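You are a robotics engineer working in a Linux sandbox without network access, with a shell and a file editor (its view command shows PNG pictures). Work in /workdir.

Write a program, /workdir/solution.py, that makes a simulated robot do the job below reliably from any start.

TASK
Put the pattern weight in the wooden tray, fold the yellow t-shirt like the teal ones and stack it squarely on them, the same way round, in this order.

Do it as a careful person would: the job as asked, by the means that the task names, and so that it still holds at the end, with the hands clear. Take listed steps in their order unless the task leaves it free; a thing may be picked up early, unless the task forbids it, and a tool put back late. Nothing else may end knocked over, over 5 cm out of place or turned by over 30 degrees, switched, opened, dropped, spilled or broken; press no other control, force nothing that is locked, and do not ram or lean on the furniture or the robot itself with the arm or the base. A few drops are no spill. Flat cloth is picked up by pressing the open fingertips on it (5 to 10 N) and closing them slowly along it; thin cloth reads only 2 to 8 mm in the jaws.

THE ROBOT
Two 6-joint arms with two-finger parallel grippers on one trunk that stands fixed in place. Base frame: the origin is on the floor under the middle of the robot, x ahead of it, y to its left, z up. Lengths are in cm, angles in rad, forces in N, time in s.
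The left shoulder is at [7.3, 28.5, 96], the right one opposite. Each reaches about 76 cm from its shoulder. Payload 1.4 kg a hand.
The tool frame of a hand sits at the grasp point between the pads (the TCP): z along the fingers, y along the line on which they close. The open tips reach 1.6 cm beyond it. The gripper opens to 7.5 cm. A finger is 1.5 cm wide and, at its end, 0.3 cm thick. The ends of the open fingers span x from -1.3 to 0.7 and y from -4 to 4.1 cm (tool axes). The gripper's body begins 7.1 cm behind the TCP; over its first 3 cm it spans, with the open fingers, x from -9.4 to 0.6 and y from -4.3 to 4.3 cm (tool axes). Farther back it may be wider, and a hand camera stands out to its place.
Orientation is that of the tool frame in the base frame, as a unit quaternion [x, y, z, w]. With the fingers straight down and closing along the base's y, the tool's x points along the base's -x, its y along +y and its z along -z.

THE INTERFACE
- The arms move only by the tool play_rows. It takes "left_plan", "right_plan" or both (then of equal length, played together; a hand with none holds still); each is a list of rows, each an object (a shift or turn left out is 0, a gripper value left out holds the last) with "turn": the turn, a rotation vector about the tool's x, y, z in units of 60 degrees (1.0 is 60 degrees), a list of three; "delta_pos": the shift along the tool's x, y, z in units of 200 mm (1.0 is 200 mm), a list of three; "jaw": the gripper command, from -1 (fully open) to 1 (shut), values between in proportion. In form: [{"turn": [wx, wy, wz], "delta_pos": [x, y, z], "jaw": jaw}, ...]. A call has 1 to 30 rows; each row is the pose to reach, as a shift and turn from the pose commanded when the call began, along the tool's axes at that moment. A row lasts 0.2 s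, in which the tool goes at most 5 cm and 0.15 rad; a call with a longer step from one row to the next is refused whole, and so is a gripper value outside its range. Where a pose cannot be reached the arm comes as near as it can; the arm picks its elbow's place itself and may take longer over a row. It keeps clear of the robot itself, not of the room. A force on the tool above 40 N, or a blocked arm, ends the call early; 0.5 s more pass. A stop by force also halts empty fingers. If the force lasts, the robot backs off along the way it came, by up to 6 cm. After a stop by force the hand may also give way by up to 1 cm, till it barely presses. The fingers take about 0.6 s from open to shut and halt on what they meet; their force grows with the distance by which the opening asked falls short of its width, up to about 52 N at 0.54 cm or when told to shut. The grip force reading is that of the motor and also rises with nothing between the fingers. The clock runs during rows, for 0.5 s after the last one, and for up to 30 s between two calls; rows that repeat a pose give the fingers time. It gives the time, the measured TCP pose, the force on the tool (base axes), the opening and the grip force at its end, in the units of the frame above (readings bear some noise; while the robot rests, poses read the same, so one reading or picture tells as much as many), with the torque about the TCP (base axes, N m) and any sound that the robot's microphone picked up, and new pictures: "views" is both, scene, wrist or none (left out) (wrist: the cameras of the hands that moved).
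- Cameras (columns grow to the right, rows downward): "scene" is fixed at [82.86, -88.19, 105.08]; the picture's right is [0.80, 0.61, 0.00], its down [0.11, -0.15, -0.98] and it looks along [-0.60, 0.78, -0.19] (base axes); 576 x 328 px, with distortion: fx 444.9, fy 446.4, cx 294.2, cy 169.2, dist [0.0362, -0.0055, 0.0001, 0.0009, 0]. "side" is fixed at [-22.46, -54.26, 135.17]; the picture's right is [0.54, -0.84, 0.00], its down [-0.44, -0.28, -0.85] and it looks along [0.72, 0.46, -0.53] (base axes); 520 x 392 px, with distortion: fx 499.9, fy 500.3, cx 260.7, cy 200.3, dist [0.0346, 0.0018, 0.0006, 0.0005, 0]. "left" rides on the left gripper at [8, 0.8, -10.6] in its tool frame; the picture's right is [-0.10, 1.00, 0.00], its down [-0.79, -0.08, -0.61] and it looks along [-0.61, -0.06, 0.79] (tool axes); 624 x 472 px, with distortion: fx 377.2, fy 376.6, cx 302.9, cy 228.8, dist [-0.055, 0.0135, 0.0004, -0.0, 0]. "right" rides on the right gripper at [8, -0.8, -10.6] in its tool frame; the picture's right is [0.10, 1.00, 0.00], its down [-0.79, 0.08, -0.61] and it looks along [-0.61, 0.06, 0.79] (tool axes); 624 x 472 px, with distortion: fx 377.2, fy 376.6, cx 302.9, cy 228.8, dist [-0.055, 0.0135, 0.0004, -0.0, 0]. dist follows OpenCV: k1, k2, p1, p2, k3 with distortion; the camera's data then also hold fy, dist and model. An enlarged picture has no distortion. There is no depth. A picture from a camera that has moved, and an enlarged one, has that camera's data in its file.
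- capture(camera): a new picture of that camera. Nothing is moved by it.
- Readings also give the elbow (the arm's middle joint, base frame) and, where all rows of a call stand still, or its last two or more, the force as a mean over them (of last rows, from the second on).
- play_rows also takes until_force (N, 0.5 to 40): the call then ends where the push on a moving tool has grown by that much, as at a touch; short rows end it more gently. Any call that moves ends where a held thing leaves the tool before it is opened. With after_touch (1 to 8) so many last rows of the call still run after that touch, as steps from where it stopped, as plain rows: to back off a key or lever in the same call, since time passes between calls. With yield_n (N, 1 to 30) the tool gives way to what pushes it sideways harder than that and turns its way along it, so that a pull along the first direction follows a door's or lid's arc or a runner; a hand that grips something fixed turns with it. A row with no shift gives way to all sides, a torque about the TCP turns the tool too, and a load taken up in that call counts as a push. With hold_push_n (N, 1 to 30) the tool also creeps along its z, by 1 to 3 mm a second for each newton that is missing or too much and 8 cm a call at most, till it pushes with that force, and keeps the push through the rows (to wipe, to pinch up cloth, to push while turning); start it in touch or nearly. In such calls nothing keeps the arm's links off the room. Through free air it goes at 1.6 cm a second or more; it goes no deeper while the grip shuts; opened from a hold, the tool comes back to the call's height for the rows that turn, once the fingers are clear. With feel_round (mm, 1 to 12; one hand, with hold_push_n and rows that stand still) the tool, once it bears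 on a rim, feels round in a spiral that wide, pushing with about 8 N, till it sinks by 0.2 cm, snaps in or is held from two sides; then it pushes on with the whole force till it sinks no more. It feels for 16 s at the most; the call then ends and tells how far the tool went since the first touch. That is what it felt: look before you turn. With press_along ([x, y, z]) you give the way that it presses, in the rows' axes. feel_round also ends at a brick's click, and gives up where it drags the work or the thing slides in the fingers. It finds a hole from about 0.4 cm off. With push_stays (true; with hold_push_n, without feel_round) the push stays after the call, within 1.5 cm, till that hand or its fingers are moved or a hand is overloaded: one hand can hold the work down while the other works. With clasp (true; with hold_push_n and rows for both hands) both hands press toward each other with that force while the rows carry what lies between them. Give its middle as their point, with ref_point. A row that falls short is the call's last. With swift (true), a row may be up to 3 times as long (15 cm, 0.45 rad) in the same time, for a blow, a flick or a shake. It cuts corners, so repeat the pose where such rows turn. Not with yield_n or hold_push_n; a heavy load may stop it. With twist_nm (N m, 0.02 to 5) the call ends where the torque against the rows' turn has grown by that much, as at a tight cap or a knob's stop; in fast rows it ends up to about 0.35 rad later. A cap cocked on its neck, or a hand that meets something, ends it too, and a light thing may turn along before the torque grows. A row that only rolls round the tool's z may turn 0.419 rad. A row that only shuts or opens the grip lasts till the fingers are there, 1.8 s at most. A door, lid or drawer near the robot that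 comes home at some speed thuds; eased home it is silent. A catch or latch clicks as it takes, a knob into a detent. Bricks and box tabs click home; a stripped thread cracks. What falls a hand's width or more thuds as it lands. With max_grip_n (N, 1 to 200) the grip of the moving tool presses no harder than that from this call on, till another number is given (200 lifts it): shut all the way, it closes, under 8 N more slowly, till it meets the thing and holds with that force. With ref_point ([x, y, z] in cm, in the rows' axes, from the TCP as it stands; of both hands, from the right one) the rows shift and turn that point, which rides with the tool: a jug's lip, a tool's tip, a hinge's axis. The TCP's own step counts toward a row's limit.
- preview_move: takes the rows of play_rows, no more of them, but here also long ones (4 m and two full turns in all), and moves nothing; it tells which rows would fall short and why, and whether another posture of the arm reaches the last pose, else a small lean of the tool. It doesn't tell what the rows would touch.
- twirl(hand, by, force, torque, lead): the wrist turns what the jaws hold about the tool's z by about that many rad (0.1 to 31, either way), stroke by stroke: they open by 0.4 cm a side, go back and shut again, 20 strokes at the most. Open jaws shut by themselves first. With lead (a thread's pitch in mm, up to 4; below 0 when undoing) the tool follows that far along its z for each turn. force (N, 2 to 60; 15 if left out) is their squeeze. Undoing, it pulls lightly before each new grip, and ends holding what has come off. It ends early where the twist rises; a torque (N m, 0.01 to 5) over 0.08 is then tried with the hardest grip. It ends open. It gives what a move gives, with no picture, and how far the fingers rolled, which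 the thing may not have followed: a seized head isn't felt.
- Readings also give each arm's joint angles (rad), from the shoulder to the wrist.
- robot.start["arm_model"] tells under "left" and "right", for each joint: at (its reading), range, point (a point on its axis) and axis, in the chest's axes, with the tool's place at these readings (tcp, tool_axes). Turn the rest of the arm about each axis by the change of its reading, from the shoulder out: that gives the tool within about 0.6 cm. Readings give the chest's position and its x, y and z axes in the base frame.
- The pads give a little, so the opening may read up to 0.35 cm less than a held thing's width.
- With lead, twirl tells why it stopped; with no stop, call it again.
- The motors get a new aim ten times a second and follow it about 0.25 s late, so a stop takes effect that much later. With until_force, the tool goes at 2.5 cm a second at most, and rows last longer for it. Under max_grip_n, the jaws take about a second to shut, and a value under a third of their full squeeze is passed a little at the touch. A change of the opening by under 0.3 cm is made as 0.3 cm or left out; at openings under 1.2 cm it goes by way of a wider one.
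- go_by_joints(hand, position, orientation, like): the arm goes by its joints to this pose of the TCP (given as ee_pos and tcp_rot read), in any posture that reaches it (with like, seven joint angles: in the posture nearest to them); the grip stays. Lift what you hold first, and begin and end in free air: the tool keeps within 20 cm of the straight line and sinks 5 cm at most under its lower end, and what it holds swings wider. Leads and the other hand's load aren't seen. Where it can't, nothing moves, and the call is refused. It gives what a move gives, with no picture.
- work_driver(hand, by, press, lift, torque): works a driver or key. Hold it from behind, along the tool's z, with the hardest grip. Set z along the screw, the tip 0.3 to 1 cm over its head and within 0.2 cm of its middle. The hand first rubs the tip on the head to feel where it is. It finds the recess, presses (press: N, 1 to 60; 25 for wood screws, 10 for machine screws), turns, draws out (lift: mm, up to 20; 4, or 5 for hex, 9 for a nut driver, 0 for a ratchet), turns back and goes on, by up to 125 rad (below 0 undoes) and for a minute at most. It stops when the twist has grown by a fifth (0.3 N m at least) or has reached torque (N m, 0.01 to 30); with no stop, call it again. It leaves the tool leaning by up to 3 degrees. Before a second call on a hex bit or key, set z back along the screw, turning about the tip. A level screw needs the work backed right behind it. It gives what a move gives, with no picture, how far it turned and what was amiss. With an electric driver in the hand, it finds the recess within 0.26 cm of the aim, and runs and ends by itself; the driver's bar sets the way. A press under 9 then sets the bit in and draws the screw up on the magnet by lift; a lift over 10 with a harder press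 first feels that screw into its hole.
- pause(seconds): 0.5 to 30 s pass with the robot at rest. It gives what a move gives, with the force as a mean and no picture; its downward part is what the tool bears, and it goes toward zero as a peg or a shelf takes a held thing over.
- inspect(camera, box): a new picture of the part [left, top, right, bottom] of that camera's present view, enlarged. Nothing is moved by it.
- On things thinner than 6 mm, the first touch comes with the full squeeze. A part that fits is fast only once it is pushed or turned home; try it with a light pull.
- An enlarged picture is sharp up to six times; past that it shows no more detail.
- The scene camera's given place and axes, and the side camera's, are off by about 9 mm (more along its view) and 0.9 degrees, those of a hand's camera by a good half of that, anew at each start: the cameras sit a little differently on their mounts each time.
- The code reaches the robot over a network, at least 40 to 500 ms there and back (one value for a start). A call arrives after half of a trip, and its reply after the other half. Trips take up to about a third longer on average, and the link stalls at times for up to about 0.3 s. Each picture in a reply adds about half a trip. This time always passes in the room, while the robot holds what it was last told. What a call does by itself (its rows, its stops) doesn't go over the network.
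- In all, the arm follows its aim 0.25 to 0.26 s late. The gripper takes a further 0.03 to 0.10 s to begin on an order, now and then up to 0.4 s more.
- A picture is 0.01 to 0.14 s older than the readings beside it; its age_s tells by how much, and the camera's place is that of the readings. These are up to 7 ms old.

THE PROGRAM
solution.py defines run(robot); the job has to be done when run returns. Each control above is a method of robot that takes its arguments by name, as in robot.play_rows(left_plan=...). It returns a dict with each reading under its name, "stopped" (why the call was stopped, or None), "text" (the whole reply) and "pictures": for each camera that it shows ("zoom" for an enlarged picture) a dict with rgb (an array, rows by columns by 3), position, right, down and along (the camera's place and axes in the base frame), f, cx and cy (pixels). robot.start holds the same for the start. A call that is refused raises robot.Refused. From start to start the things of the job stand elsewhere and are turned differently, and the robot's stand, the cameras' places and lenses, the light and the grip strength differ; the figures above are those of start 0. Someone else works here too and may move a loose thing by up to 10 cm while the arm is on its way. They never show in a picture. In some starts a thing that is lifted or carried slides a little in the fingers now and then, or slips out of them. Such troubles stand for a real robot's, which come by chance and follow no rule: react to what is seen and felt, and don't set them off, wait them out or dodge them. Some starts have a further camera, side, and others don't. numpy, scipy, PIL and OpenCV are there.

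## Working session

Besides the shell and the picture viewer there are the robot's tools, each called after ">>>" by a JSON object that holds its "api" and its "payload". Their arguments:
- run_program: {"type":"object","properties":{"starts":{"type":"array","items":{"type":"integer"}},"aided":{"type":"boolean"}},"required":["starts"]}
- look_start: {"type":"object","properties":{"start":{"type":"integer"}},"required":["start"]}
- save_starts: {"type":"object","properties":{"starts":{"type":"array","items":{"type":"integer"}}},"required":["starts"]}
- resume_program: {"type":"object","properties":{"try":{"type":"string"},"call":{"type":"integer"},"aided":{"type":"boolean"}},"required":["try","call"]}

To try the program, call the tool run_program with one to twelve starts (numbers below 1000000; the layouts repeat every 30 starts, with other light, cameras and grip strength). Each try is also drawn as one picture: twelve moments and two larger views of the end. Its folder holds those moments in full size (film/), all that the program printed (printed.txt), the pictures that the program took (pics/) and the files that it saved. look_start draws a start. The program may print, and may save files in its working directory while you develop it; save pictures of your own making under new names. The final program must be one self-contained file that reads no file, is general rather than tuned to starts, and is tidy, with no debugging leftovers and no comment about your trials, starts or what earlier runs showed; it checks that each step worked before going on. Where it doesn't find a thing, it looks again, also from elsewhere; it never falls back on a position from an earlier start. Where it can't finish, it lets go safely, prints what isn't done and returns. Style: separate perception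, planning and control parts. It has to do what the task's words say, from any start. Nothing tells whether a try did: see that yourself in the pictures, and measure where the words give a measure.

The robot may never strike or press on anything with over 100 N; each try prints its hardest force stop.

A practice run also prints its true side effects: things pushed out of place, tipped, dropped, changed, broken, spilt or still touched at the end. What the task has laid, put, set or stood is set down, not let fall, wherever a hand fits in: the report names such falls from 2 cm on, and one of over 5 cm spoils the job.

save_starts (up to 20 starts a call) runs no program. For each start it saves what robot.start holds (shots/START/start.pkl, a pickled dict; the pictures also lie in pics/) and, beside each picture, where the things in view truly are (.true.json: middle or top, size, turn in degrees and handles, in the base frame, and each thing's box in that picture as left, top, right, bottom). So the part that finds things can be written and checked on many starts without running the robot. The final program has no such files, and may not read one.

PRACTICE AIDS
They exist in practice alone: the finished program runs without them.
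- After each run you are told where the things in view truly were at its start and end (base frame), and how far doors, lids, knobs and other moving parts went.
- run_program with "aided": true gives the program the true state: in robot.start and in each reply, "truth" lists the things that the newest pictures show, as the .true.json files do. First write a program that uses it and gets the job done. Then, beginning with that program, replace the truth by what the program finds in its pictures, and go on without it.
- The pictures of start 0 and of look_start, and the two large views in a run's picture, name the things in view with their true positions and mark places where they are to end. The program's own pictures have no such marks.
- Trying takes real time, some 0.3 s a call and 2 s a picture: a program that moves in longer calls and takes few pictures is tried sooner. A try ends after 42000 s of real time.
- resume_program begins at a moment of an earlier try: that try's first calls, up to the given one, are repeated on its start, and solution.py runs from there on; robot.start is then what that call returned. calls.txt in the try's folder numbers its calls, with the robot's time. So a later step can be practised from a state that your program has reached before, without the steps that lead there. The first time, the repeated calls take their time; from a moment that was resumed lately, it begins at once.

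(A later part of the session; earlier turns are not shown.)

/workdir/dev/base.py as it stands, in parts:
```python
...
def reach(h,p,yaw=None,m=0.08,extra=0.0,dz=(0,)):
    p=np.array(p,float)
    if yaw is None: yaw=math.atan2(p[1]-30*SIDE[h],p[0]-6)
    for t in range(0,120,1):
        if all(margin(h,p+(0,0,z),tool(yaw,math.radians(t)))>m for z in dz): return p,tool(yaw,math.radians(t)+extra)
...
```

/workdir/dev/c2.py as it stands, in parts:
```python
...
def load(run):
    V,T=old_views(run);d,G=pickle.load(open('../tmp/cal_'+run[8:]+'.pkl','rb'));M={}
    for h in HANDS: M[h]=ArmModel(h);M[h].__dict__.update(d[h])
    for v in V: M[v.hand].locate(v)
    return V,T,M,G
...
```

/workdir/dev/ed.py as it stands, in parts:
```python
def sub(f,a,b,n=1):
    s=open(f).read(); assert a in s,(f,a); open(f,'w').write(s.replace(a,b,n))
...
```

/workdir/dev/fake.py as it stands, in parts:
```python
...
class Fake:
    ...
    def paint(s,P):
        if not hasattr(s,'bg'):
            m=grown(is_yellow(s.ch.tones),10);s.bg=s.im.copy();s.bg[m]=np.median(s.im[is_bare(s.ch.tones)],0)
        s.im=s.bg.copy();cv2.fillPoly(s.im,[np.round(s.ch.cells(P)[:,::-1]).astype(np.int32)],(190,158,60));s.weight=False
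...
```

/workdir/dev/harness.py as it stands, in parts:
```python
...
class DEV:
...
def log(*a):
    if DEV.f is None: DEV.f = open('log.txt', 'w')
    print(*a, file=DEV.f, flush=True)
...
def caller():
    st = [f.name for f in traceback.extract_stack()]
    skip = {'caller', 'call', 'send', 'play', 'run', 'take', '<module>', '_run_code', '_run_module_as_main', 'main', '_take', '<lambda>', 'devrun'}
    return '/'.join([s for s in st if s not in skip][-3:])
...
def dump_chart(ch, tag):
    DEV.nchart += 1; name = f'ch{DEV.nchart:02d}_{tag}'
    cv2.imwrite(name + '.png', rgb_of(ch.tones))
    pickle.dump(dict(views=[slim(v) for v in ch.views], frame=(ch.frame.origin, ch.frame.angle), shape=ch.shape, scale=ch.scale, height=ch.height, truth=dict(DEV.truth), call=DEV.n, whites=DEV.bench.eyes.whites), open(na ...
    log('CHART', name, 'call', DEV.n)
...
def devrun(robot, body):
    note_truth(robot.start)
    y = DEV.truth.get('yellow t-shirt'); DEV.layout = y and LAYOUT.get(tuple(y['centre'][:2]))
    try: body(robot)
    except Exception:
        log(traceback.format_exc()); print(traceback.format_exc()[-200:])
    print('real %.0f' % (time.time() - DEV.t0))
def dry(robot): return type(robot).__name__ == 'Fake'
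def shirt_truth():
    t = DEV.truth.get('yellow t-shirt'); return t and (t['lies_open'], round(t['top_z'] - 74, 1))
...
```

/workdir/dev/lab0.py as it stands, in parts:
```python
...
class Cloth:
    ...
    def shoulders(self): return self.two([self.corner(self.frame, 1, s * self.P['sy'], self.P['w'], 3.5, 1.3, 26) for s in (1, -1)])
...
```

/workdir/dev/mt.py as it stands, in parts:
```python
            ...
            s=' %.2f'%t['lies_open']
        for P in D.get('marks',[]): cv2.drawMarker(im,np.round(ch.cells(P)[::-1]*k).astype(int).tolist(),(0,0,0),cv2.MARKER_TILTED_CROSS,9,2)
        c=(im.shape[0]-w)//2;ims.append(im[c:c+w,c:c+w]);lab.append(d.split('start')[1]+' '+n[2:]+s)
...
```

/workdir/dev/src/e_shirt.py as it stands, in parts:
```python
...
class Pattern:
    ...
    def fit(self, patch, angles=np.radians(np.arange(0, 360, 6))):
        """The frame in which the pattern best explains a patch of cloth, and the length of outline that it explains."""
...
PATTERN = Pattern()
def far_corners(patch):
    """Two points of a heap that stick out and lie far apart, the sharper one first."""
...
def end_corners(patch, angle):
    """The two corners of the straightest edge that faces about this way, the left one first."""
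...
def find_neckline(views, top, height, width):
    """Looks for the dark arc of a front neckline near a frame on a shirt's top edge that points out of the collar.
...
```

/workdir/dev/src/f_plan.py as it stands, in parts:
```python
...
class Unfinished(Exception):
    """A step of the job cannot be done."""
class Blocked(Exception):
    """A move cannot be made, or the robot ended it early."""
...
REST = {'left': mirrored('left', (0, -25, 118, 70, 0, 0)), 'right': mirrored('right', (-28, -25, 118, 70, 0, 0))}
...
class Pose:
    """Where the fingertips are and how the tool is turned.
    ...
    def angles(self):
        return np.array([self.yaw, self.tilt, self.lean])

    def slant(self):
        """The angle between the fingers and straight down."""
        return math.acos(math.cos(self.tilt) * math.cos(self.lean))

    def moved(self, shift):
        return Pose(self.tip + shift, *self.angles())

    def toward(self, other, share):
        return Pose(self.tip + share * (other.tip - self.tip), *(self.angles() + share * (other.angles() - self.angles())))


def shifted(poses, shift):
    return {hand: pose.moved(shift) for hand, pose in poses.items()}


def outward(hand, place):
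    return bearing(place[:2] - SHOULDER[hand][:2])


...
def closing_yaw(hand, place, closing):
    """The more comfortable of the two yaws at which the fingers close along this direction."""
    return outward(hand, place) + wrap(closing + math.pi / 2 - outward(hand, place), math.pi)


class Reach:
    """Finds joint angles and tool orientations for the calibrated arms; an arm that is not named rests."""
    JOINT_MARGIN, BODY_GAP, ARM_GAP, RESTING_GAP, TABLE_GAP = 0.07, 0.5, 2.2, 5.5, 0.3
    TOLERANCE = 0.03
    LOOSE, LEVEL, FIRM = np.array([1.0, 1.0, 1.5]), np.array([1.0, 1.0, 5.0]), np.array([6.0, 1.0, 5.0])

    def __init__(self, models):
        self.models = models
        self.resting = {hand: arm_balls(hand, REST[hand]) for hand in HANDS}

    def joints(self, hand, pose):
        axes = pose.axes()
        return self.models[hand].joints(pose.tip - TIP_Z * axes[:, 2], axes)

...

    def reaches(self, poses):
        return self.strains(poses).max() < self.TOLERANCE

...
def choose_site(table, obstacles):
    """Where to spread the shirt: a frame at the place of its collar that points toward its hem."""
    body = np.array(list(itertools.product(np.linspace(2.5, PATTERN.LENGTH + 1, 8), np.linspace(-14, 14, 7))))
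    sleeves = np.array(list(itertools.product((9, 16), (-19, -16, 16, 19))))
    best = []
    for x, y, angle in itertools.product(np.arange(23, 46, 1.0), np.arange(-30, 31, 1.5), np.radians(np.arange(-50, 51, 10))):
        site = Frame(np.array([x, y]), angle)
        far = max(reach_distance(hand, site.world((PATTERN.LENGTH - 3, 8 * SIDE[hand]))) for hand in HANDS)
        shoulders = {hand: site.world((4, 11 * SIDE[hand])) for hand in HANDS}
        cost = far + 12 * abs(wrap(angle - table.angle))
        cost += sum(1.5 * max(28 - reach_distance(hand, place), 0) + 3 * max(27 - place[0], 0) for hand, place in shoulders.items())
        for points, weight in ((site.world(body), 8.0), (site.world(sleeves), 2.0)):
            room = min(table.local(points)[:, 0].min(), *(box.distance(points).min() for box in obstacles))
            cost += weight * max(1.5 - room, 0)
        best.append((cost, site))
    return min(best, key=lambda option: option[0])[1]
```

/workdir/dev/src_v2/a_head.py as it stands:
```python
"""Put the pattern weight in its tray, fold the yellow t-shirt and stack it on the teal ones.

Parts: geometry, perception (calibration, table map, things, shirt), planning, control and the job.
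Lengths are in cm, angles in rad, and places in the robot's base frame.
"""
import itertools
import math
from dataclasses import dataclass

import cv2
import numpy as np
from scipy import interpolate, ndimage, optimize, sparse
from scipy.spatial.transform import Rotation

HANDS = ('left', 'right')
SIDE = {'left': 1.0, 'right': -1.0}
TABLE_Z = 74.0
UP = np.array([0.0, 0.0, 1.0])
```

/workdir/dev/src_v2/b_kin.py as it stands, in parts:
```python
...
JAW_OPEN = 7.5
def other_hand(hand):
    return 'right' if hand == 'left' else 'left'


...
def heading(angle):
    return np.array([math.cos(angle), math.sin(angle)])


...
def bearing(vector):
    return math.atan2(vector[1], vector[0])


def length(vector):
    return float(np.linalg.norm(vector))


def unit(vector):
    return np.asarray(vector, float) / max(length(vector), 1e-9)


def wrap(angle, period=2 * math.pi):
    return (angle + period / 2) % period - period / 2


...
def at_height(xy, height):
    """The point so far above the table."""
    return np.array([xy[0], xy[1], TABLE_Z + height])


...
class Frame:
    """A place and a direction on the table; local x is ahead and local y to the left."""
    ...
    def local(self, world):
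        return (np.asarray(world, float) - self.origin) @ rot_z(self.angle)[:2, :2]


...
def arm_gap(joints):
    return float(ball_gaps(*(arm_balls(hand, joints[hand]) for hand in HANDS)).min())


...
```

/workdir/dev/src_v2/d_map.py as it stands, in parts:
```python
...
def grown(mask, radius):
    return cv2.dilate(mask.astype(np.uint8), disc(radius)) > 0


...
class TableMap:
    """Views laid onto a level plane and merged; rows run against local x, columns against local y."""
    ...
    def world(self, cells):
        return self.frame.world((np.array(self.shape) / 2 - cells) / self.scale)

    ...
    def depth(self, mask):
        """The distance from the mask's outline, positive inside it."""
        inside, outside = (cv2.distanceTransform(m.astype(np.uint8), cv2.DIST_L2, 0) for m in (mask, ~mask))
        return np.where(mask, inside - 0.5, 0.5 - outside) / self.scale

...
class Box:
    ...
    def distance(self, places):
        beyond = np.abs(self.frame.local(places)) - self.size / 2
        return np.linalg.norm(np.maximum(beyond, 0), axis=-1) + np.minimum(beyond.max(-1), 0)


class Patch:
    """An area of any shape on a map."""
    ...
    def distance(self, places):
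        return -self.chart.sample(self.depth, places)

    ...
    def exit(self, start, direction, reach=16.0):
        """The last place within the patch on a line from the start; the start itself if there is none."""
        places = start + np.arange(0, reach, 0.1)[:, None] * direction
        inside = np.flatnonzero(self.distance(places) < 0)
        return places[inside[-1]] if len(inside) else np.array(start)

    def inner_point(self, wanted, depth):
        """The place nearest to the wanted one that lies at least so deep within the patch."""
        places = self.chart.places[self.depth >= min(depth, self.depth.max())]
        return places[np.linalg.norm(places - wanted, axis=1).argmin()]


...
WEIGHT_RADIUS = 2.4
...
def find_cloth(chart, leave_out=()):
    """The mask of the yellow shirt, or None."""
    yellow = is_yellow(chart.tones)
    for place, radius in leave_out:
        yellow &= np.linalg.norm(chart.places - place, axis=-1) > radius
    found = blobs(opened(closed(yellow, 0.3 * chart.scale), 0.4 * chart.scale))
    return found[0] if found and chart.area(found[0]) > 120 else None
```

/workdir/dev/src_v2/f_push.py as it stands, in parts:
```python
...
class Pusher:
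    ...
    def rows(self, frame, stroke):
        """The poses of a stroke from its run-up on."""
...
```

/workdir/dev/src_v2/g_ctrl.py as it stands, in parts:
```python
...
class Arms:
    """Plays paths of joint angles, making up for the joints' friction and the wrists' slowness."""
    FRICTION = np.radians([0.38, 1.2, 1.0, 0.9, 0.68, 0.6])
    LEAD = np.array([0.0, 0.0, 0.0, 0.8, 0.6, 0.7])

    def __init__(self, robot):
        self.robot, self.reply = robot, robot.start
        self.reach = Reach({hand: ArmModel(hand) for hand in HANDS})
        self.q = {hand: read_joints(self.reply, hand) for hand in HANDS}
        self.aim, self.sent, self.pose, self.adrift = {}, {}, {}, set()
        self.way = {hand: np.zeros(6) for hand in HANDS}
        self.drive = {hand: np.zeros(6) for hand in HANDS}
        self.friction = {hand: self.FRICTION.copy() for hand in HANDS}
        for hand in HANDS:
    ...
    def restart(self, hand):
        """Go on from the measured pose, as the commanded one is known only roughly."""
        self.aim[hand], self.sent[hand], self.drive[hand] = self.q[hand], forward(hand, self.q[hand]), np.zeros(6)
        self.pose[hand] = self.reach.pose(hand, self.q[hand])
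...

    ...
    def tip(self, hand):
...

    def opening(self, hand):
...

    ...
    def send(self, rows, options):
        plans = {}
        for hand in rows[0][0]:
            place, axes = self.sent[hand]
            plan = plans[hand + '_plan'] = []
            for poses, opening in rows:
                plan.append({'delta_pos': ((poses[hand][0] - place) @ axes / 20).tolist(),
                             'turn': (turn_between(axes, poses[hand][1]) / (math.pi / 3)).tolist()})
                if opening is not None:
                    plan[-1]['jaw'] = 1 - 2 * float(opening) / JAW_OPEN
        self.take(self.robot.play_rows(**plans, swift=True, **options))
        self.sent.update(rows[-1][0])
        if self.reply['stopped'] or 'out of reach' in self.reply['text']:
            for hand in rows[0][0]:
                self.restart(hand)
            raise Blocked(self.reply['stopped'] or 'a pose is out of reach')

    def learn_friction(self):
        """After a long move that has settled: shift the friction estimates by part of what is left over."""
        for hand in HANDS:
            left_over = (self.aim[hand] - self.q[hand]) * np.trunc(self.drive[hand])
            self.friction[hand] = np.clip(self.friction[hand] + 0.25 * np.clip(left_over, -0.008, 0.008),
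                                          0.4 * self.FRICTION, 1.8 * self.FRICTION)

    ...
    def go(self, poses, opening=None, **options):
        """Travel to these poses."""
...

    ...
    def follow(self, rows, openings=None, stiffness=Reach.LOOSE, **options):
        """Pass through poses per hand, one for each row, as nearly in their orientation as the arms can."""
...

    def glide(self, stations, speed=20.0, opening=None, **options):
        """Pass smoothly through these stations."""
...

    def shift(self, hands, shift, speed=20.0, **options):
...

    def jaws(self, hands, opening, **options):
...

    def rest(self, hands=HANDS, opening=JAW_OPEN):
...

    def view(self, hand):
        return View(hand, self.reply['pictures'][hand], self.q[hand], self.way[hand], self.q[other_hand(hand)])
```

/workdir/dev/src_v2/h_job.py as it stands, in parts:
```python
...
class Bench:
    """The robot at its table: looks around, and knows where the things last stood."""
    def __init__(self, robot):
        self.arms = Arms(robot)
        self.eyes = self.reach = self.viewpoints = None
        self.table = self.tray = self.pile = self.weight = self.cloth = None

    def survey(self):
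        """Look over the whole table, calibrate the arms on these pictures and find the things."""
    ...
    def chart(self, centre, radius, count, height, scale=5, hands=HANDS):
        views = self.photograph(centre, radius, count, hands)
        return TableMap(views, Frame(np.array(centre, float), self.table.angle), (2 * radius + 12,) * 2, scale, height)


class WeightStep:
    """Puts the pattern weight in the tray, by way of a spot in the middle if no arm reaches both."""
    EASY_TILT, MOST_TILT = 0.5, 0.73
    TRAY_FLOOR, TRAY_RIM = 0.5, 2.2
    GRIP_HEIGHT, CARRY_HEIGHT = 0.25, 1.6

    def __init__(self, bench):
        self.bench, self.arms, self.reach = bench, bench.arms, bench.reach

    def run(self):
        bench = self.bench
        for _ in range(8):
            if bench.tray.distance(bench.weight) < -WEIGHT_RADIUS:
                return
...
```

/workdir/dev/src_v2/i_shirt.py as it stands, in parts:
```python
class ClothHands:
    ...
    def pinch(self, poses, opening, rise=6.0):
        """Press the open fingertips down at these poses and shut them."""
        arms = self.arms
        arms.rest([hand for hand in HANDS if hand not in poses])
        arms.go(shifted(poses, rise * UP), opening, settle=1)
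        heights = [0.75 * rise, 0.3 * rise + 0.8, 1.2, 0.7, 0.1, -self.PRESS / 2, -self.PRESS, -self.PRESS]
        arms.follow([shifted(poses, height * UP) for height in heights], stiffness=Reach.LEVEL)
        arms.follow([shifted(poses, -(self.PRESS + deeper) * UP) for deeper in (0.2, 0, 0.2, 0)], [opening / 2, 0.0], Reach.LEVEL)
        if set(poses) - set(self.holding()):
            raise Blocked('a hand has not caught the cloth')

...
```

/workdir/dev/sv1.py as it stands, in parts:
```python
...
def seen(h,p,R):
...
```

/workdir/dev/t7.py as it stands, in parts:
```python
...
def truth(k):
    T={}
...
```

View /workdir/tmp/m.png

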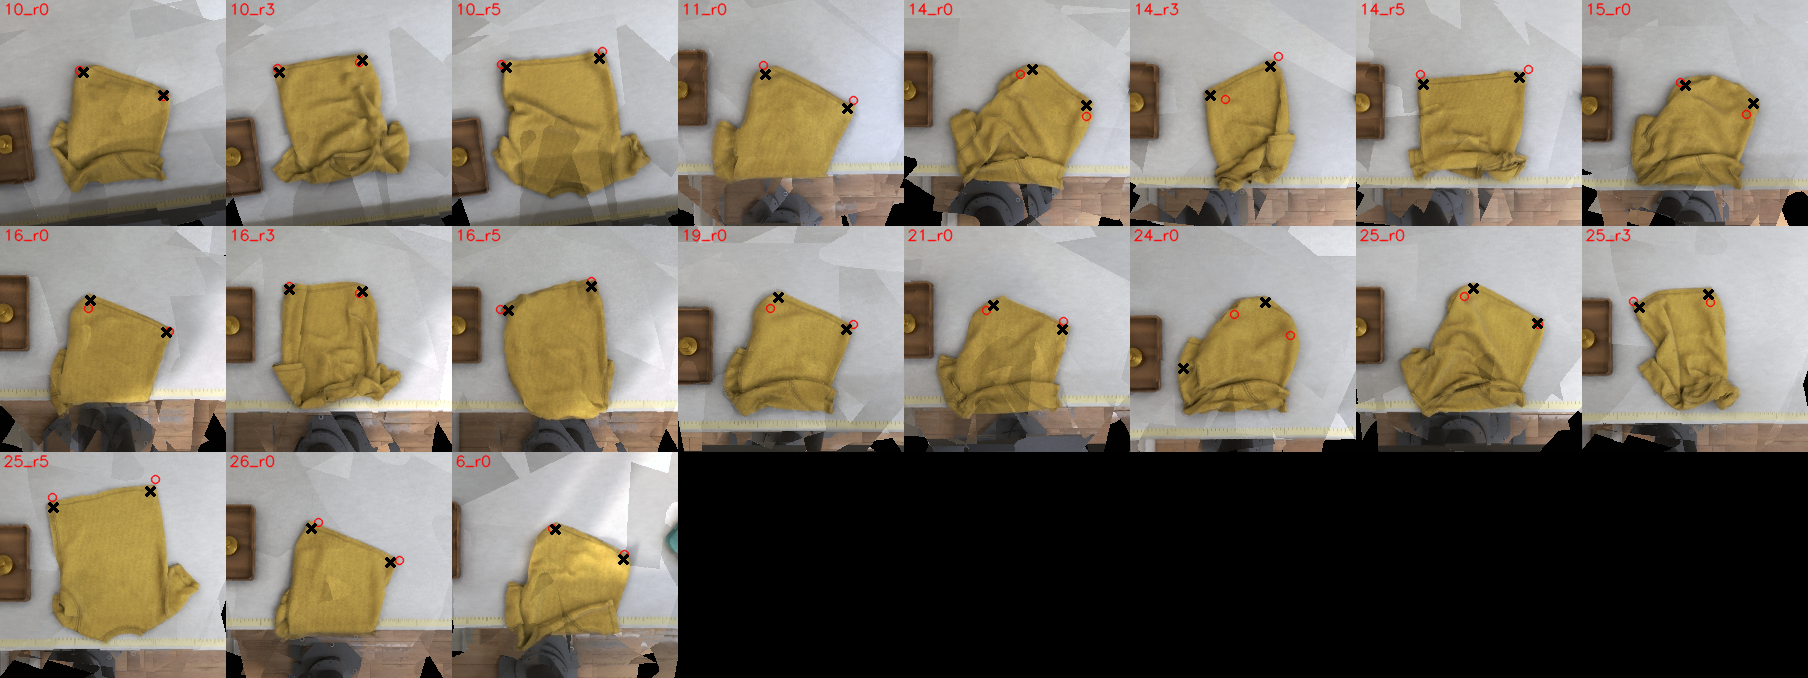

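```bash
cd /workdir/dev; rm -rf src_v3; cp -r src src_v3; git -C /workdir status >/dev/null 2>&1; rm src/i_shirt.py
cat >> src/e_shirt.py <<'E'


class Lie:
    """How the shirt lies: its patch, the pattern's frame on it, and the length of outline that the pattern explains."""
    BODY = np.array(list(itertools.product(np.arange(1.5, 33, 1.5), np.arange(-11, 11.1, 1.0))))
    NECKLINE = 0.042

    def __init__(self, patch, expected):
        self.patch = patch
        fits = [PATTERN.fit(patch, expected + np.radians(np.arange(*turns, 6))) for turns in ((-48, 49), (54, 307))]
        self.frame, self.score = fits[int(fits[1][1] > fits[0][1] + 12)]
        self.along, self.across = heading(self.frame.angle), heading(self.frame.angle + math.pi / 2)

    def cover(self):
        """The share of the pattern's body on which there is cloth."""
        return float((self.patch.distance(self.frame.world(self.BODY)) < 0).mean())

    def neckline(self):
        top = Frame(self.frame.world((PATTERN.LENGTH, 0)), self.frame.angle)
        return find_neckline(self.patch.chart.views, top, 0.6, 0.5)[0]

    def is_face_up(self):
        return self.neckline() > self.NECKLINE

    def corner(self, start, end, side, reach, inset):
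        """From a place of the pattern on toward one end of the cloth and then toward one side, keeping so far inside."""
        place = self.patch.exit(self.frame.world(start), end * self.along, 24) - inset[0] * end * self.along
        return self.patch.exit(place, side * self.across, reach) - inset[1] * side * self.across

    def hem_corner(self, side, inset=(1.2, 1.6)):
        return self.corner((19, 10.5 * side), -1, side, 7, inset)

    def shoulder(self, side):
        return self.corner((26, 9.5 * side), 1, side, 3.5, (1.3, 1.6))
E
cat > src/f_shirt.py <<'E'


# ======================================================================================
# Planning: holding and laying cloth
# ======================================================================================

def pinch_poses(reach, places, closing, slack):
    """Poses that pinch at a place per hand and close along a direction, as far as the slack lets them turn."""
    options = []
    for tilt in (0.0, 0.3, 0.6):
        wanted = {}
        for hand, place in places.items():
            turn = np.clip(closing_yaw(hand, place, closing) - outward(hand, place), -slack, slack)
            wanted[hand] = Pose(at_height(place, 0.0), outward(hand, place) + turn, tilt)
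        poses = reach.settle(wanted, Reach.LEVEL)
        if poses:
            flaw = 8 * max(max(abs(pose.lean) for pose in poses.values()) - 0.06, 0) + max(4.5 - reach.gap(poses), 0)
            if flaw == 0:
                return poses
            options.append((flaw + tilt, poses))
    if not options:
        raise Blocked('the cloth is out of reach')
    return min(options, key=lambda option: option[0])[1]


def pair_frame(places):
    """The frame midway between a place per hand, turned so that the left hand's lies to its left."""
    left, right = places['left'][:2], places['right'][:2]
    return Frame((left + right) / 2, wrap(bearing(left - right) - math.pi / 2))


def uncrossed(places):
    """Two places shared out so that the arms need not cross."""
    return dict(zip(HANDS, sorted(places, key=lambda place: -place[1])))


class Span:
    """Two hands that hold an edge of cloth between them, each turned to that edge about as it was at the pinch."""

    def __init__(self, poses):
        self.frame = pair_frame({hand: pose.tip for hand, pose in poses.items()})
        self.width = length(poses['left'].tip - poses['right'].tip)
        self.turns = {hand: np.clip(wrap(pose.yaw - self.frame.angle), -0.5, 0.5) for hand, pose in poses.items()}

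    def at(self, frame, along, height):
        return {hand: Pose(at_height(frame.world((along, SIDE[hand] * self.width / 2)), height), frame.angle + self.turns[hand])
                for hand in HANDS}

    def loosely_at(self, frame, height):
        """The same places, with the fingers pointing away from their shoulders."""
        return {hand: Pose(pose.tip, outward(hand, pose.tip), 0.3) for hand, pose in self.at(frame, 0, height).items()}

    def limit(self, reach, frame, distances, height, slant):
        """The first of these distances along the frame at which the hands can be without slanting more than this."""
        for along in distances:
            poses = reach.settle(self.at(frame, along, height))
            if poses and max(pose.slant() for pose in poses.values()) < slant:
                return along
        raise Blocked('there is no room to lay the cloth')


def between(first, second, share):
    return Frame(first.origin + share * (second.origin - first.origin), first.angle + share * (second.angle - first.angle))


def carry_over(poses, goals, profile, end_height, lean=0.0):
    """Stations that carry pinched cloth to a goal per hand; the profile gives shares of the way and heights."""
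    stations = []
    for share, rise in profile:
        stations.append({})
        for hand, pose in poses.items():
            way = goals[hand] - pose.tip[:2]
            back = share * lean * (unit(way) @ heading(pose.yaw + math.pi / 2))
            stations[-1][hand] = Pose(at_height(pose.tip[:2] + share * way, rise + share * end_height), pose.yaw, pose.tilt, pose.lean - back)
    return stations


def arc_profile(height):
    return [((1 - math.cos(angle)) / 2, height * math.sin(angle)) for angle in np.linspace(0, math.pi, 9)[1:]]


def roll_profile(height):
    return [(share, height * rise) for share, rise in ((0.03, 0.3), (0.12, 0.7), (0.25, 1), (0.75, 1), (0.9, 0.6), (1, 0))]
E
cat > src/g_hands.py <<'E'


class ClothHands:
    """Pinches, stretches and releases cloth."""
    PRESS, LEAST_HELD, MOST_HELD = 1.0, 0.06, 2.5

    def __init__(self, arms):
        self.arms = arms

    def holding(self):
        return [hand for hand in HANDS if self.LEAST_HELD < self.arms.opening(hand) < self.MOST_HELD]

    def pinch(self, poses, opening, toward, rise=7.0, drawn=0.0):
        """Take the cloth at these poses, and give those in which it is held.

        A hand that misses tries again a little toward a place; drawn moves the hands that way as they shut.
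        """
        arms, poses = self.arms, dict(poses)
        arms.rest([hand for hand in HANDS if hand not in poses])
        arms.go(shifted(poses, rise * UP), opening, settle=1)
        inward = {hand: np.append(unit(toward[hand] - pose.tip[:2]), 0) for hand, pose in poses.items()}
        empty = list(poses)
        for attempt in range(3):
            if attempt:
                self.release(empty, opening, rise)
                poses.update({hand: poses[hand].moved(inward[hand]) for hand in empty})
            heights = [0.75 * rise, 0.3 * rise + 0.8, 1.2, 0.7, 0.1, -self.PRESS / 2, -self.PRESS, -self.PRESS]
            arms.follow([{hand: poses[hand].moved(height * UP) for hand in empty} for height in heights], stiffness=Reach.LEVEL)
            shares = [0.2, 0.4, 0.6, 0.8, 1, 1, 1] if drawn else [0.5, 1, 1, 1]
            arms.follow([{hand: poses[hand].moved(share * drawn * inward[hand] - (self.PRESS + 0.2 * (i % 2 == 0)) * UP) for hand in empty}
                         for i, share in enumerate(shares)], [opening * (1 - share) for share in shares[:shares.index(1) + 1]], Reach.LEVEL)
            empty = [hand for hand in poses if hand not in self.holding()]
            if not empty:
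                return {hand: pose.moved(drawn * inward[hand]) for hand, pose in poses.items()}
        raise Blocked('a hand has not caught the cloth')

    def carry(self, stations, speed, **options):
        self.arms.glide(stations, speed, **options)
        if set(stations[0]) - set(self.holding()):
            raise Blocked('the cloth has left a hand')

    def release(self, hands, opening, rise=10.0):
        self.arms.jaws(hands, opening)
        self.arms.shift(hands, rise * UP, 30)

    def stretch(self, span, frame, along, height):
        """Draw the hands apart until the cloth between them is taut, and keep that width."""
        for _ in range(8):
            measured = length(self.arms.tip('left') - self.arms.tip('right'))
            if span.width - measured > 1.2:
                break
            span.width += 3.5
            self.carry([span.at(frame, along, height)], 20)
        span.width = measured + 0.3

    def put_down(self, spot):
        """After a mishap: lower what is still held, onto this spot if it hangs, and let go."""
        arms, held = self.arms, self.holding()
        for hand in HANDS:
            arms.pose[hand] = arms.reach.pose(hand, arms.aim[hand])
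        if len(held) == 1 and arms.tip(held[0])[2] > TABLE_Z + 12:
            arms.clear([other_hand(held[0])])
            arms.go({held[0]: Pose(at_height(spot, arms.tip(held[0])[2] - TABLE_Z), outward(held[0], spot), 0.3)})
            arms.glide([{held[0]: Pose(at_height(spot, 3), outward(held[0], spot))}])
        elif held:
            arms.glide([{hand: Pose(at_height(arms.pose[hand].tip, min(arms.pose[hand].tip[2] - TABLE_Z, 3)), *arms.pose[hand].angles())
                         for hand in held}])
        arms.clear(HANDS)
E
cat > src/i_spread.py <<'E'


class SpreadStep:
    """Lays the shirt out flat and face down with its collar toward the robot, hanging it by each end in turn."""
    OPENING, INSET = 4.0, 1.3
    HEM_DROP, SHOULDER_DROP, CLEARANCE = 37.3, 34.2, 4.0
    HEAP_AREA, ROUGH_FIT, GOOD_FIT = 450.0, 42.0, 58.0
    ROUNDS, SPEED, PUSH_SLANT, SAG, FLING, SHAKE = 16, 25.0, 0.72, 0.0, 0.0, 0

    def __init__(self, bench):
        self.bench, self.arms, self.reach, self.hands = bench, bench.arms, bench.reach, ClothHands(bench.arms)
        self.site = bench.site
        self.middle = self.site.world((PATTERN.LENGTH / 2, 0))

    def run(self):
        """Gives how the shirt lies once it is ready to be folded."""
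        held = None
        for _ in range(self.ROUNDS):
            patch = self.bench.see_cloth(*((self.middle, 26, 5) if held else (self.bench.cloth.middle, 18, 3)))
            lie = Lie(patch, self.site.angle + math.pi)
            if self.is_ready(lie):
                return lie
            try:
                held = self.lay_again(lie, held)
            except Blocked:
                self.hands.put_down(self.middle)
                held = None
        raise Unfinished('the yellow t-shirt would not lie flat')

    def is_ready(self, lie):
        return False

    def lay_again(self, lie, held):
        """Hang the shirt by the end that was not held last, and lay it; gives the end that is held now."""
        end = 'hem' if held == 'shoulders' else 'shoulders'
        patch = lie.patch
        if lie.score > (self.ROUGH_FIT if held == 'hem' else self.GOOD_FIT):
            places = [lie.hem_corner(side) if end == 'hem' else lie.shoulder(side) for side in (-1, 1)]
            if lie.score > self.GOOD_FIT:
                grips = dict(zip(HANDS, places[::-1] if lie.is_face_up() else places))
            else:
                grips = uncrossed(places)
        elif held and patch.area > self.HEAP_AREA:
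            grips = uncrossed(end_corners(patch, self.site.angle + (end == 'shoulders') * math.pi))
        else:
            end, grips = 'shoulders', dict(zip(HANDS, far_corners(patch)))
        if abs(pair_frame(grips).angle) > 1.7:
            grips = self.hand_over(grips)
        span = self.take(grips)
        self.push_out(span) if end == 'hem' else self.drag_in(span, held is None)
        return end

    def take(self, grips):
        """Pinch the cloth near a place per hand and lift it a little."""
        bench = self.bench
        on_table = bench.table.local(bench.cloth.chart.places)[..., 0] > 1.5
        places = {hand: bench.cloth.inner_point(place, self.INSET, on_table) for hand, place in grips.items()}
        angle = pair_frame(places).angle
        poses = pinch_poses(self.reach, places, angle + math.pi / 2, 1.2 if abs(angle) < 1 else 0.3)
        poses = self.hands.pinch(poses, self.OPENING, dict.fromkeys(HANDS, bench.cloth.middle), 10.0)
        span = Span(poses)
        span.width = max(span.width - 0.5, 18)
        self.hands.carry([shifted(poses, 5 * UP)], 25)
        return span

    def hand_over(self, grips):
        """Turn two places that the arms would have to cross for until they lie one behind the other; gives them then."""
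        span = self.take({other_hand(hand): place for hand, place in grips.items()})
        turn = 1.45 if span.frame.local(self.bench.cloth.middle)[0] < 0 else -1.45
        spot = Frame(np.array([max(44, self.bench.table.origin[0] + 15), np.clip(self.middle[1] + 3, -6, 6)]), turn)
        halfway = Frame(spot.origin + (3, -9), (span.frame.angle + turn) / 2)
        self.hands.carry([span.loosely_at(between(halfway, spot, share), height) for share, height in ((0, 14), (0.6, 8), (0.9, 2), (1, 0))],
                         25, settle=1)
        grips = {other_hand(hand): self.arms.tip(hand)[:2] for hand in HANDS}
        self.hands.release(HANDS, self.OPENING)
        self.bench.see_cloth(spot.origin, 18, 3)
        return grips

    def drag_in(self, span, from_heap):
        """Lay the shirt from far to near, its hem first."""
        drop = self.SHOULDER_DROP
        last = span.limit(self.reach, self.site, np.arange(PATTERN.LENGTH - drop - 3 * from_heap, 15, 0.5), 0, 0.4)
        first = span.limit(self.reach, self.site, np.arange(last + drop + 12, 20, -1.0), drop + self.CLEARANCE, 1.45)
        self.lay(span, first, last, drop)

    def push_out(self, span):
        """Lay the shirt from near to far, its collar first."""
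        drop = self.HEM_DROP
        last = span.limit(self.reach, self.site, np.arange(drop + self.FARTHER, 20, -0.5), 0, self.PUSH_SLANT)
        first = span.limit(self.reach, self.site, np.arange(21 - self.site.origin[0], 15, 1.0), drop + self.CLEARANCE, 1.0)
        self.lay(span, first, last, drop)

    FARTHER = 0.0

    def lay(self, span, first, last, drop):
        site, top, way = self.site, drop + self.CLEARANCE, np.sign(last - first)
        start = Frame(site.world((first, 0)), site.angle)
        self.hands.carry([span.loosely_at(between(span.frame, start, 0.4), 0.6 * top), span.at(site, first, top)], 35, settle=1)
        self.hands.stretch(span, site, first, top)
        path = [(first + 0.5 * way, drop + 1), (first + (2 + self.SAG) * way, drop - 3 - 0.3 * self.SAG), (last - 2.5 * way, 1.5), (last, 0.0)]
        if self.SHAKE:
            self.arms.follow([span.at(site, first + way * u, top + z) for u, z in ((3, 0), (9, 3), (9, -2), (1, 3), (0, -2)) * self.SHAKE + ((0, 0),) * 6])
        if self.FLING and way < 0:
            self.hands.carry([span.at(site, first - self.FLING, top)], 25, settle=3)
            path = [(first, top)] + path[1:]
        self.hands.carry([span.at(site, along, height) for along, height in path], self.SPEED, settle=1)
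        self.hands.release(HANDS, self.OPENING)
E
python3 - <<'E'
from ed import *
sub('src/a_head.py','import math\n','import math\nimport re\n')
sub('src/f_plan.py','0.07, 0.5, 2.2, 5.5, 0.3','0.07, 0.5, 3.0, 5.5, 0.3')
sub('src/f_plan.py','''    def reaches(self, poses):''','''    def gap(self, poses):
        return arm_gap({**REST, **{hand: self.joints(hand, pose) for hand, pose in poses.items()}})

    def reaches(self, poses):''')
sub('src/d_map.py','''    def inner_point(self, wanted, depth):
        """The place nearest to the wanted one that lies at least so deep within the patch."""
        places = self.chart.places[self.depth >= min(depth, self.depth.max())]''','''    def inner_point(self, wanted, depth, allowed=True):
        """The allowed place nearest to the wanted one that lies at least so deep within the patch."""
        depths = np.where(allowed, self.depth, -1)
        places = self.chart.places[depths >= min(depth, depths.max())]''')
between('src/g_ctrl.py',"        if self.reply['stopped'] or 'out of reach'",'    def learn_friction','''        shortfalls = np.array(re.findall(r'short by ([\\d.]+) cm and ([\\d.]+) rad', self.reply['text']), float).reshape(-1, 2)
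        if self.reply['stopped'] or (shortfalls > self.HARMLESS).any():
            for hand in rows[0][0]:
                self.restart(hand)
            raise Blocked(self.reply['stopped'] or 'a pose is out of reach')
        if len(shortfalls):
            self.adrift.update(rows[0][0])

''')
sub('src/g_ctrl.py','''    LEAD = np.array([0.0, 0.0, 0.0, 0.8, 0.6, 0.7])
''','''    LEAD = np.array([0.0, 0.0, 0.0, 0.8, 0.6, 0.7])
    HARMLESS = (1.2, 0.1)
''')
sub('src/g_ctrl.py','''    def view(self, hand):''','''    def clear(self, hands):
        """Open these hands, raise those that are down at the table, and rest them."""
        self.jaws(hands, JAW_OPEN, settle=1)
        low = [hand for hand in hands if self.tip(hand)[2] < TABLE_Z + 12]
        if low:
            self.pose.update({hand: self.reach.pose(hand, self.aim[hand]) for hand in low})
            self.shift(low, 12 * UP)
        self.rest(hands)

    def view(self, hand):''')
sub('src/h_job.py','''        return TableMap(views, Frame(np.array(centre, float), self.table.angle), (2 * radius + 12,) * 2, scale, height)
''','''        return TableMap(views, Frame(np.array(centre, float), self.table.angle), (2 * radius + 12,) * 2, scale, height)

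    def see_cloth(self, centre, radius, count, height=0.8):
        """The yellow shirt's patch, sought ever more widely until the whole of it is seen."""
        for _ in range(4):
            chart = self.chart(centre, radius, count, height, 6 if radius < 35 else 3)
            mask = find_cloth(chart, [(self.weight, WEIGHT_RADIUS + 1)])
            if mask is not None:
                self.cloth = Patch(chart, mask)
                inside = np.pad(chart.seen[1:-1, 1:-1], 1) | (self.table.local(chart.places)[..., 0] < 0)
                if (grown(mask, 2) & ~inside).sum() < 4 * chart.scale:
                    return self.cloth
                centre = self.cloth.middle
            radius, count = radius + (6 if mask is not None else 18), count + 2
        raise Unfinished('the yellow t-shirt is lost from sight')
''')
sub('src/h_job.py','self.table = self.tray = self.pile = self.weight = self.cloth = None','self.table = self.tray = self.pile = self.weight = self.cloth = self.site = None')
E
cat >> harness.py <<'E'
def face_truth():
    t = DEV.truth.get('yellow t-shirt'); return t and 'own_corners' in t and round(cv2.contourArea(np.array(t['own_corners'], np.float32)[:, :2].copy(), True))
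def teal():
    return ' '.join('%s(%.1f %.1f %.0f)' % (k[-1], *t['centre'][:2], t['yaw'] + 90) for k, t in sorted(DEV.truth.items()) if 'teal' in k)
def show(p): return {h[0]: (q.tip[:2], np.degrees(q.angles()).round().astype(int)) for h, q in p.items()}
_see = Bench.see_cloth
def see_cloth(self, *a, **k):
    c = _see(self, *a, **k); dump_chart(c.chart, traceback.extract_stack()[-2].name[:5]); log('LOOK', shirt_truth(), face_truth(), 'area', round(c.area)); return c
Bench.see_cloth = see_cloth
_pinch = ClothHands.pinch
def pinch(self, poses, *a, **k):
    log('PINCH', show(poses)); json.dump([p.tip[:2].tolist() for p in poses.values()], open(f'mk{DEV.nchart:02d}_{DEV.n}.json', 'w')); return _pinch(self, poses, *a, **k)
ClothHands.pinch = pinch
_binit = Blocked.__init__
def binit(self, *a): log('BLOCKED', *a, caller()); _binit(self, *a)
Blocked.__init__ = binit
E
python3 - <<'E'
from ed import *
sub('mt.py',"for P in D.get('marks',[]):","for P in sum([json.load(open(g)) for g in glob.glob(d+'/mk'+n[2:4]+'_*')],[]):")
E
cat > y1.py <<'E'
VAR = {k: i for i, k in enumerate((6, 7, 10, 11, 14, 15, 16, 19, 21, 24, 25, 26))}
PS = [{}, dict(SAG=6), dict(SAG=6, SPEED=50), dict(SHAKE=2), dict(FLING=22, SPEED=55), dict(FARTHER=6, PUSH_SLANT=1.2),
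      dict(SAG=3, SPEED=40), dict(SHAKE=2, FARTHER=6, PUSH_SLANT=1.2, SAG=6), dict(FLING=22, SPEED=55, FARTHER=6, PUSH_SLANT=1.2), dict(SPEED=14), dict(SPEED=50), dict(SHAKE=2, FLING=22, SPEED=55)]
def ready(self, lie):
    DEV.res.append('%d/%d%s' % (100 * shirt_truth()[0], lie.score, 'U' if face_truth() > 0 else 'd')); log('LIE', lie.frame, round(lie.score), round(lie.cover(), 2), round(lie.neckline(), 3))
    if dry(self.arms.robot): self.arms.robot.paint(Frame(self.site.world((38.5, 0)), self.site.angle + math.pi).world(PATTERN.outline))
    return len(DEV.res) > 6
SpreadStep.is_ready = ready
def body(robot):
    k = int(os.environ.get('K', VAR.get(DEV.layout, 0))); DEV.res = []
    for a, v in PS[k].items(): setattr(SpreadStep, a, v)
    b = Bench(robot); b.survey()
    if not dry(robot): WeightStep(b).run()
    else: robot.weight = False; ClothHands.stretch = lambda *a: None; ClothHands.holding = lambda s: HANDS
    b.site = choose_site(b.table, [b.tray, b.pile]); log('site', b.site)
    try: SpreadStep(b).run()
    finally: print(*DEV.res)
def run(robot): devrun(robot, body)
E
./build.sh y1.py; for k in 0 7; do K=11 python3 fake.py $k; grep -h "BLOCKED\|PINCH\|site\|Error" ../tmp/fake/log.txt | cut -c1-170 | head -8; done
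```

```text
26/15d 26/118d 26/118d 26/118d 26/118d 26/118d 26/118d
real 17
0 334.79999999999995
site Frame(origin=array([ 30. , -16.5]), angle=np.float64(0.17453292519943295))
PINCH {'r': (array([ 59.2, -20.5]), array([20, 13,  0])), 'l': (array([52.6, -2.2]), array([14, 21,  1]))}
PINCH {'r': (array([34.4, -4.8]), array([59, 34,  0])), 'l': (array([53.4, -6.8]), array([-55,  34,   0]))}
PINCH {'l': (array([64. ,  1.3]), array([14, 43,  3])), 'r': (array([ 68.1, -21.8]), array([10, 32,  0]))}
PINCH {'l': (array([33. , -5.8]), array([10, 17,  0])), 'r': (array([ 36.5, -25.5]), array([10, 17,  0]))}
PINCH {'l': (array([64. ,  1.3]), array([14, 43,  3])), 'r': (array([ 68.1, -21.8]), array([10, 32,  0]))}
PINCH {'l': (array([33. , -5.8]), array([10, 17,  0])), 'r': (array([ 36.5, -25.5]), array([10, 17,  0]))}
PINCH {'l': (array([64. ,  1.3]), array([14, 43,  3])), 'r': (array([ 68.1, -21.8]), array([10, 32,  0]))}
26/19d 26/123d 26/122d 26/123d 26/122d 26/123d 26/122d
real 16
7 316.0
site Frame(origin=array([23.,  0.]), angle=np.float64(0.0))
PINCH {'r': (array([46.4, -2. ]), array([54, 34,  0])), 'l': (array([30.4,  9.7]), array([-109,   34,    0]))}
PINCH {'r': (array([34.2,  4.6]), array([67, 33,  0])), 'l': (array([53.6,  2.1]), array([-48,  16,   0]))}
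PINCH {'l': (array([59.8, 11.7]), array([-1, 19,  0])), 'r': (array([ 59.9, -11.6]), array([ 1, 19,  0]))}
PINCH {'l': (array([27.8, 10. ]), array([ 0, -3,  0])), 'r': (array([ 28. , -10.1]), array([ 0, -2,  0]))}
PINCH {'l': (array([59.8, 11.7]), array([-1, 19,  0])), 'r': (array([ 59.9, -11.8]), array([ 1, 19,  0]))}
PINCH {'l': (array([27.8, 10. ]), array([ 0, -3,  0])), 'r': (array([ 28. , -10.1]), array([ 0, -2,  0]))}
PINCH {'l': (array([59.8, 11.7]), array([-1, 19,  0])), 'r': (array([ 59.9, -11.8]), array([ 1, 19,  0]))}
```

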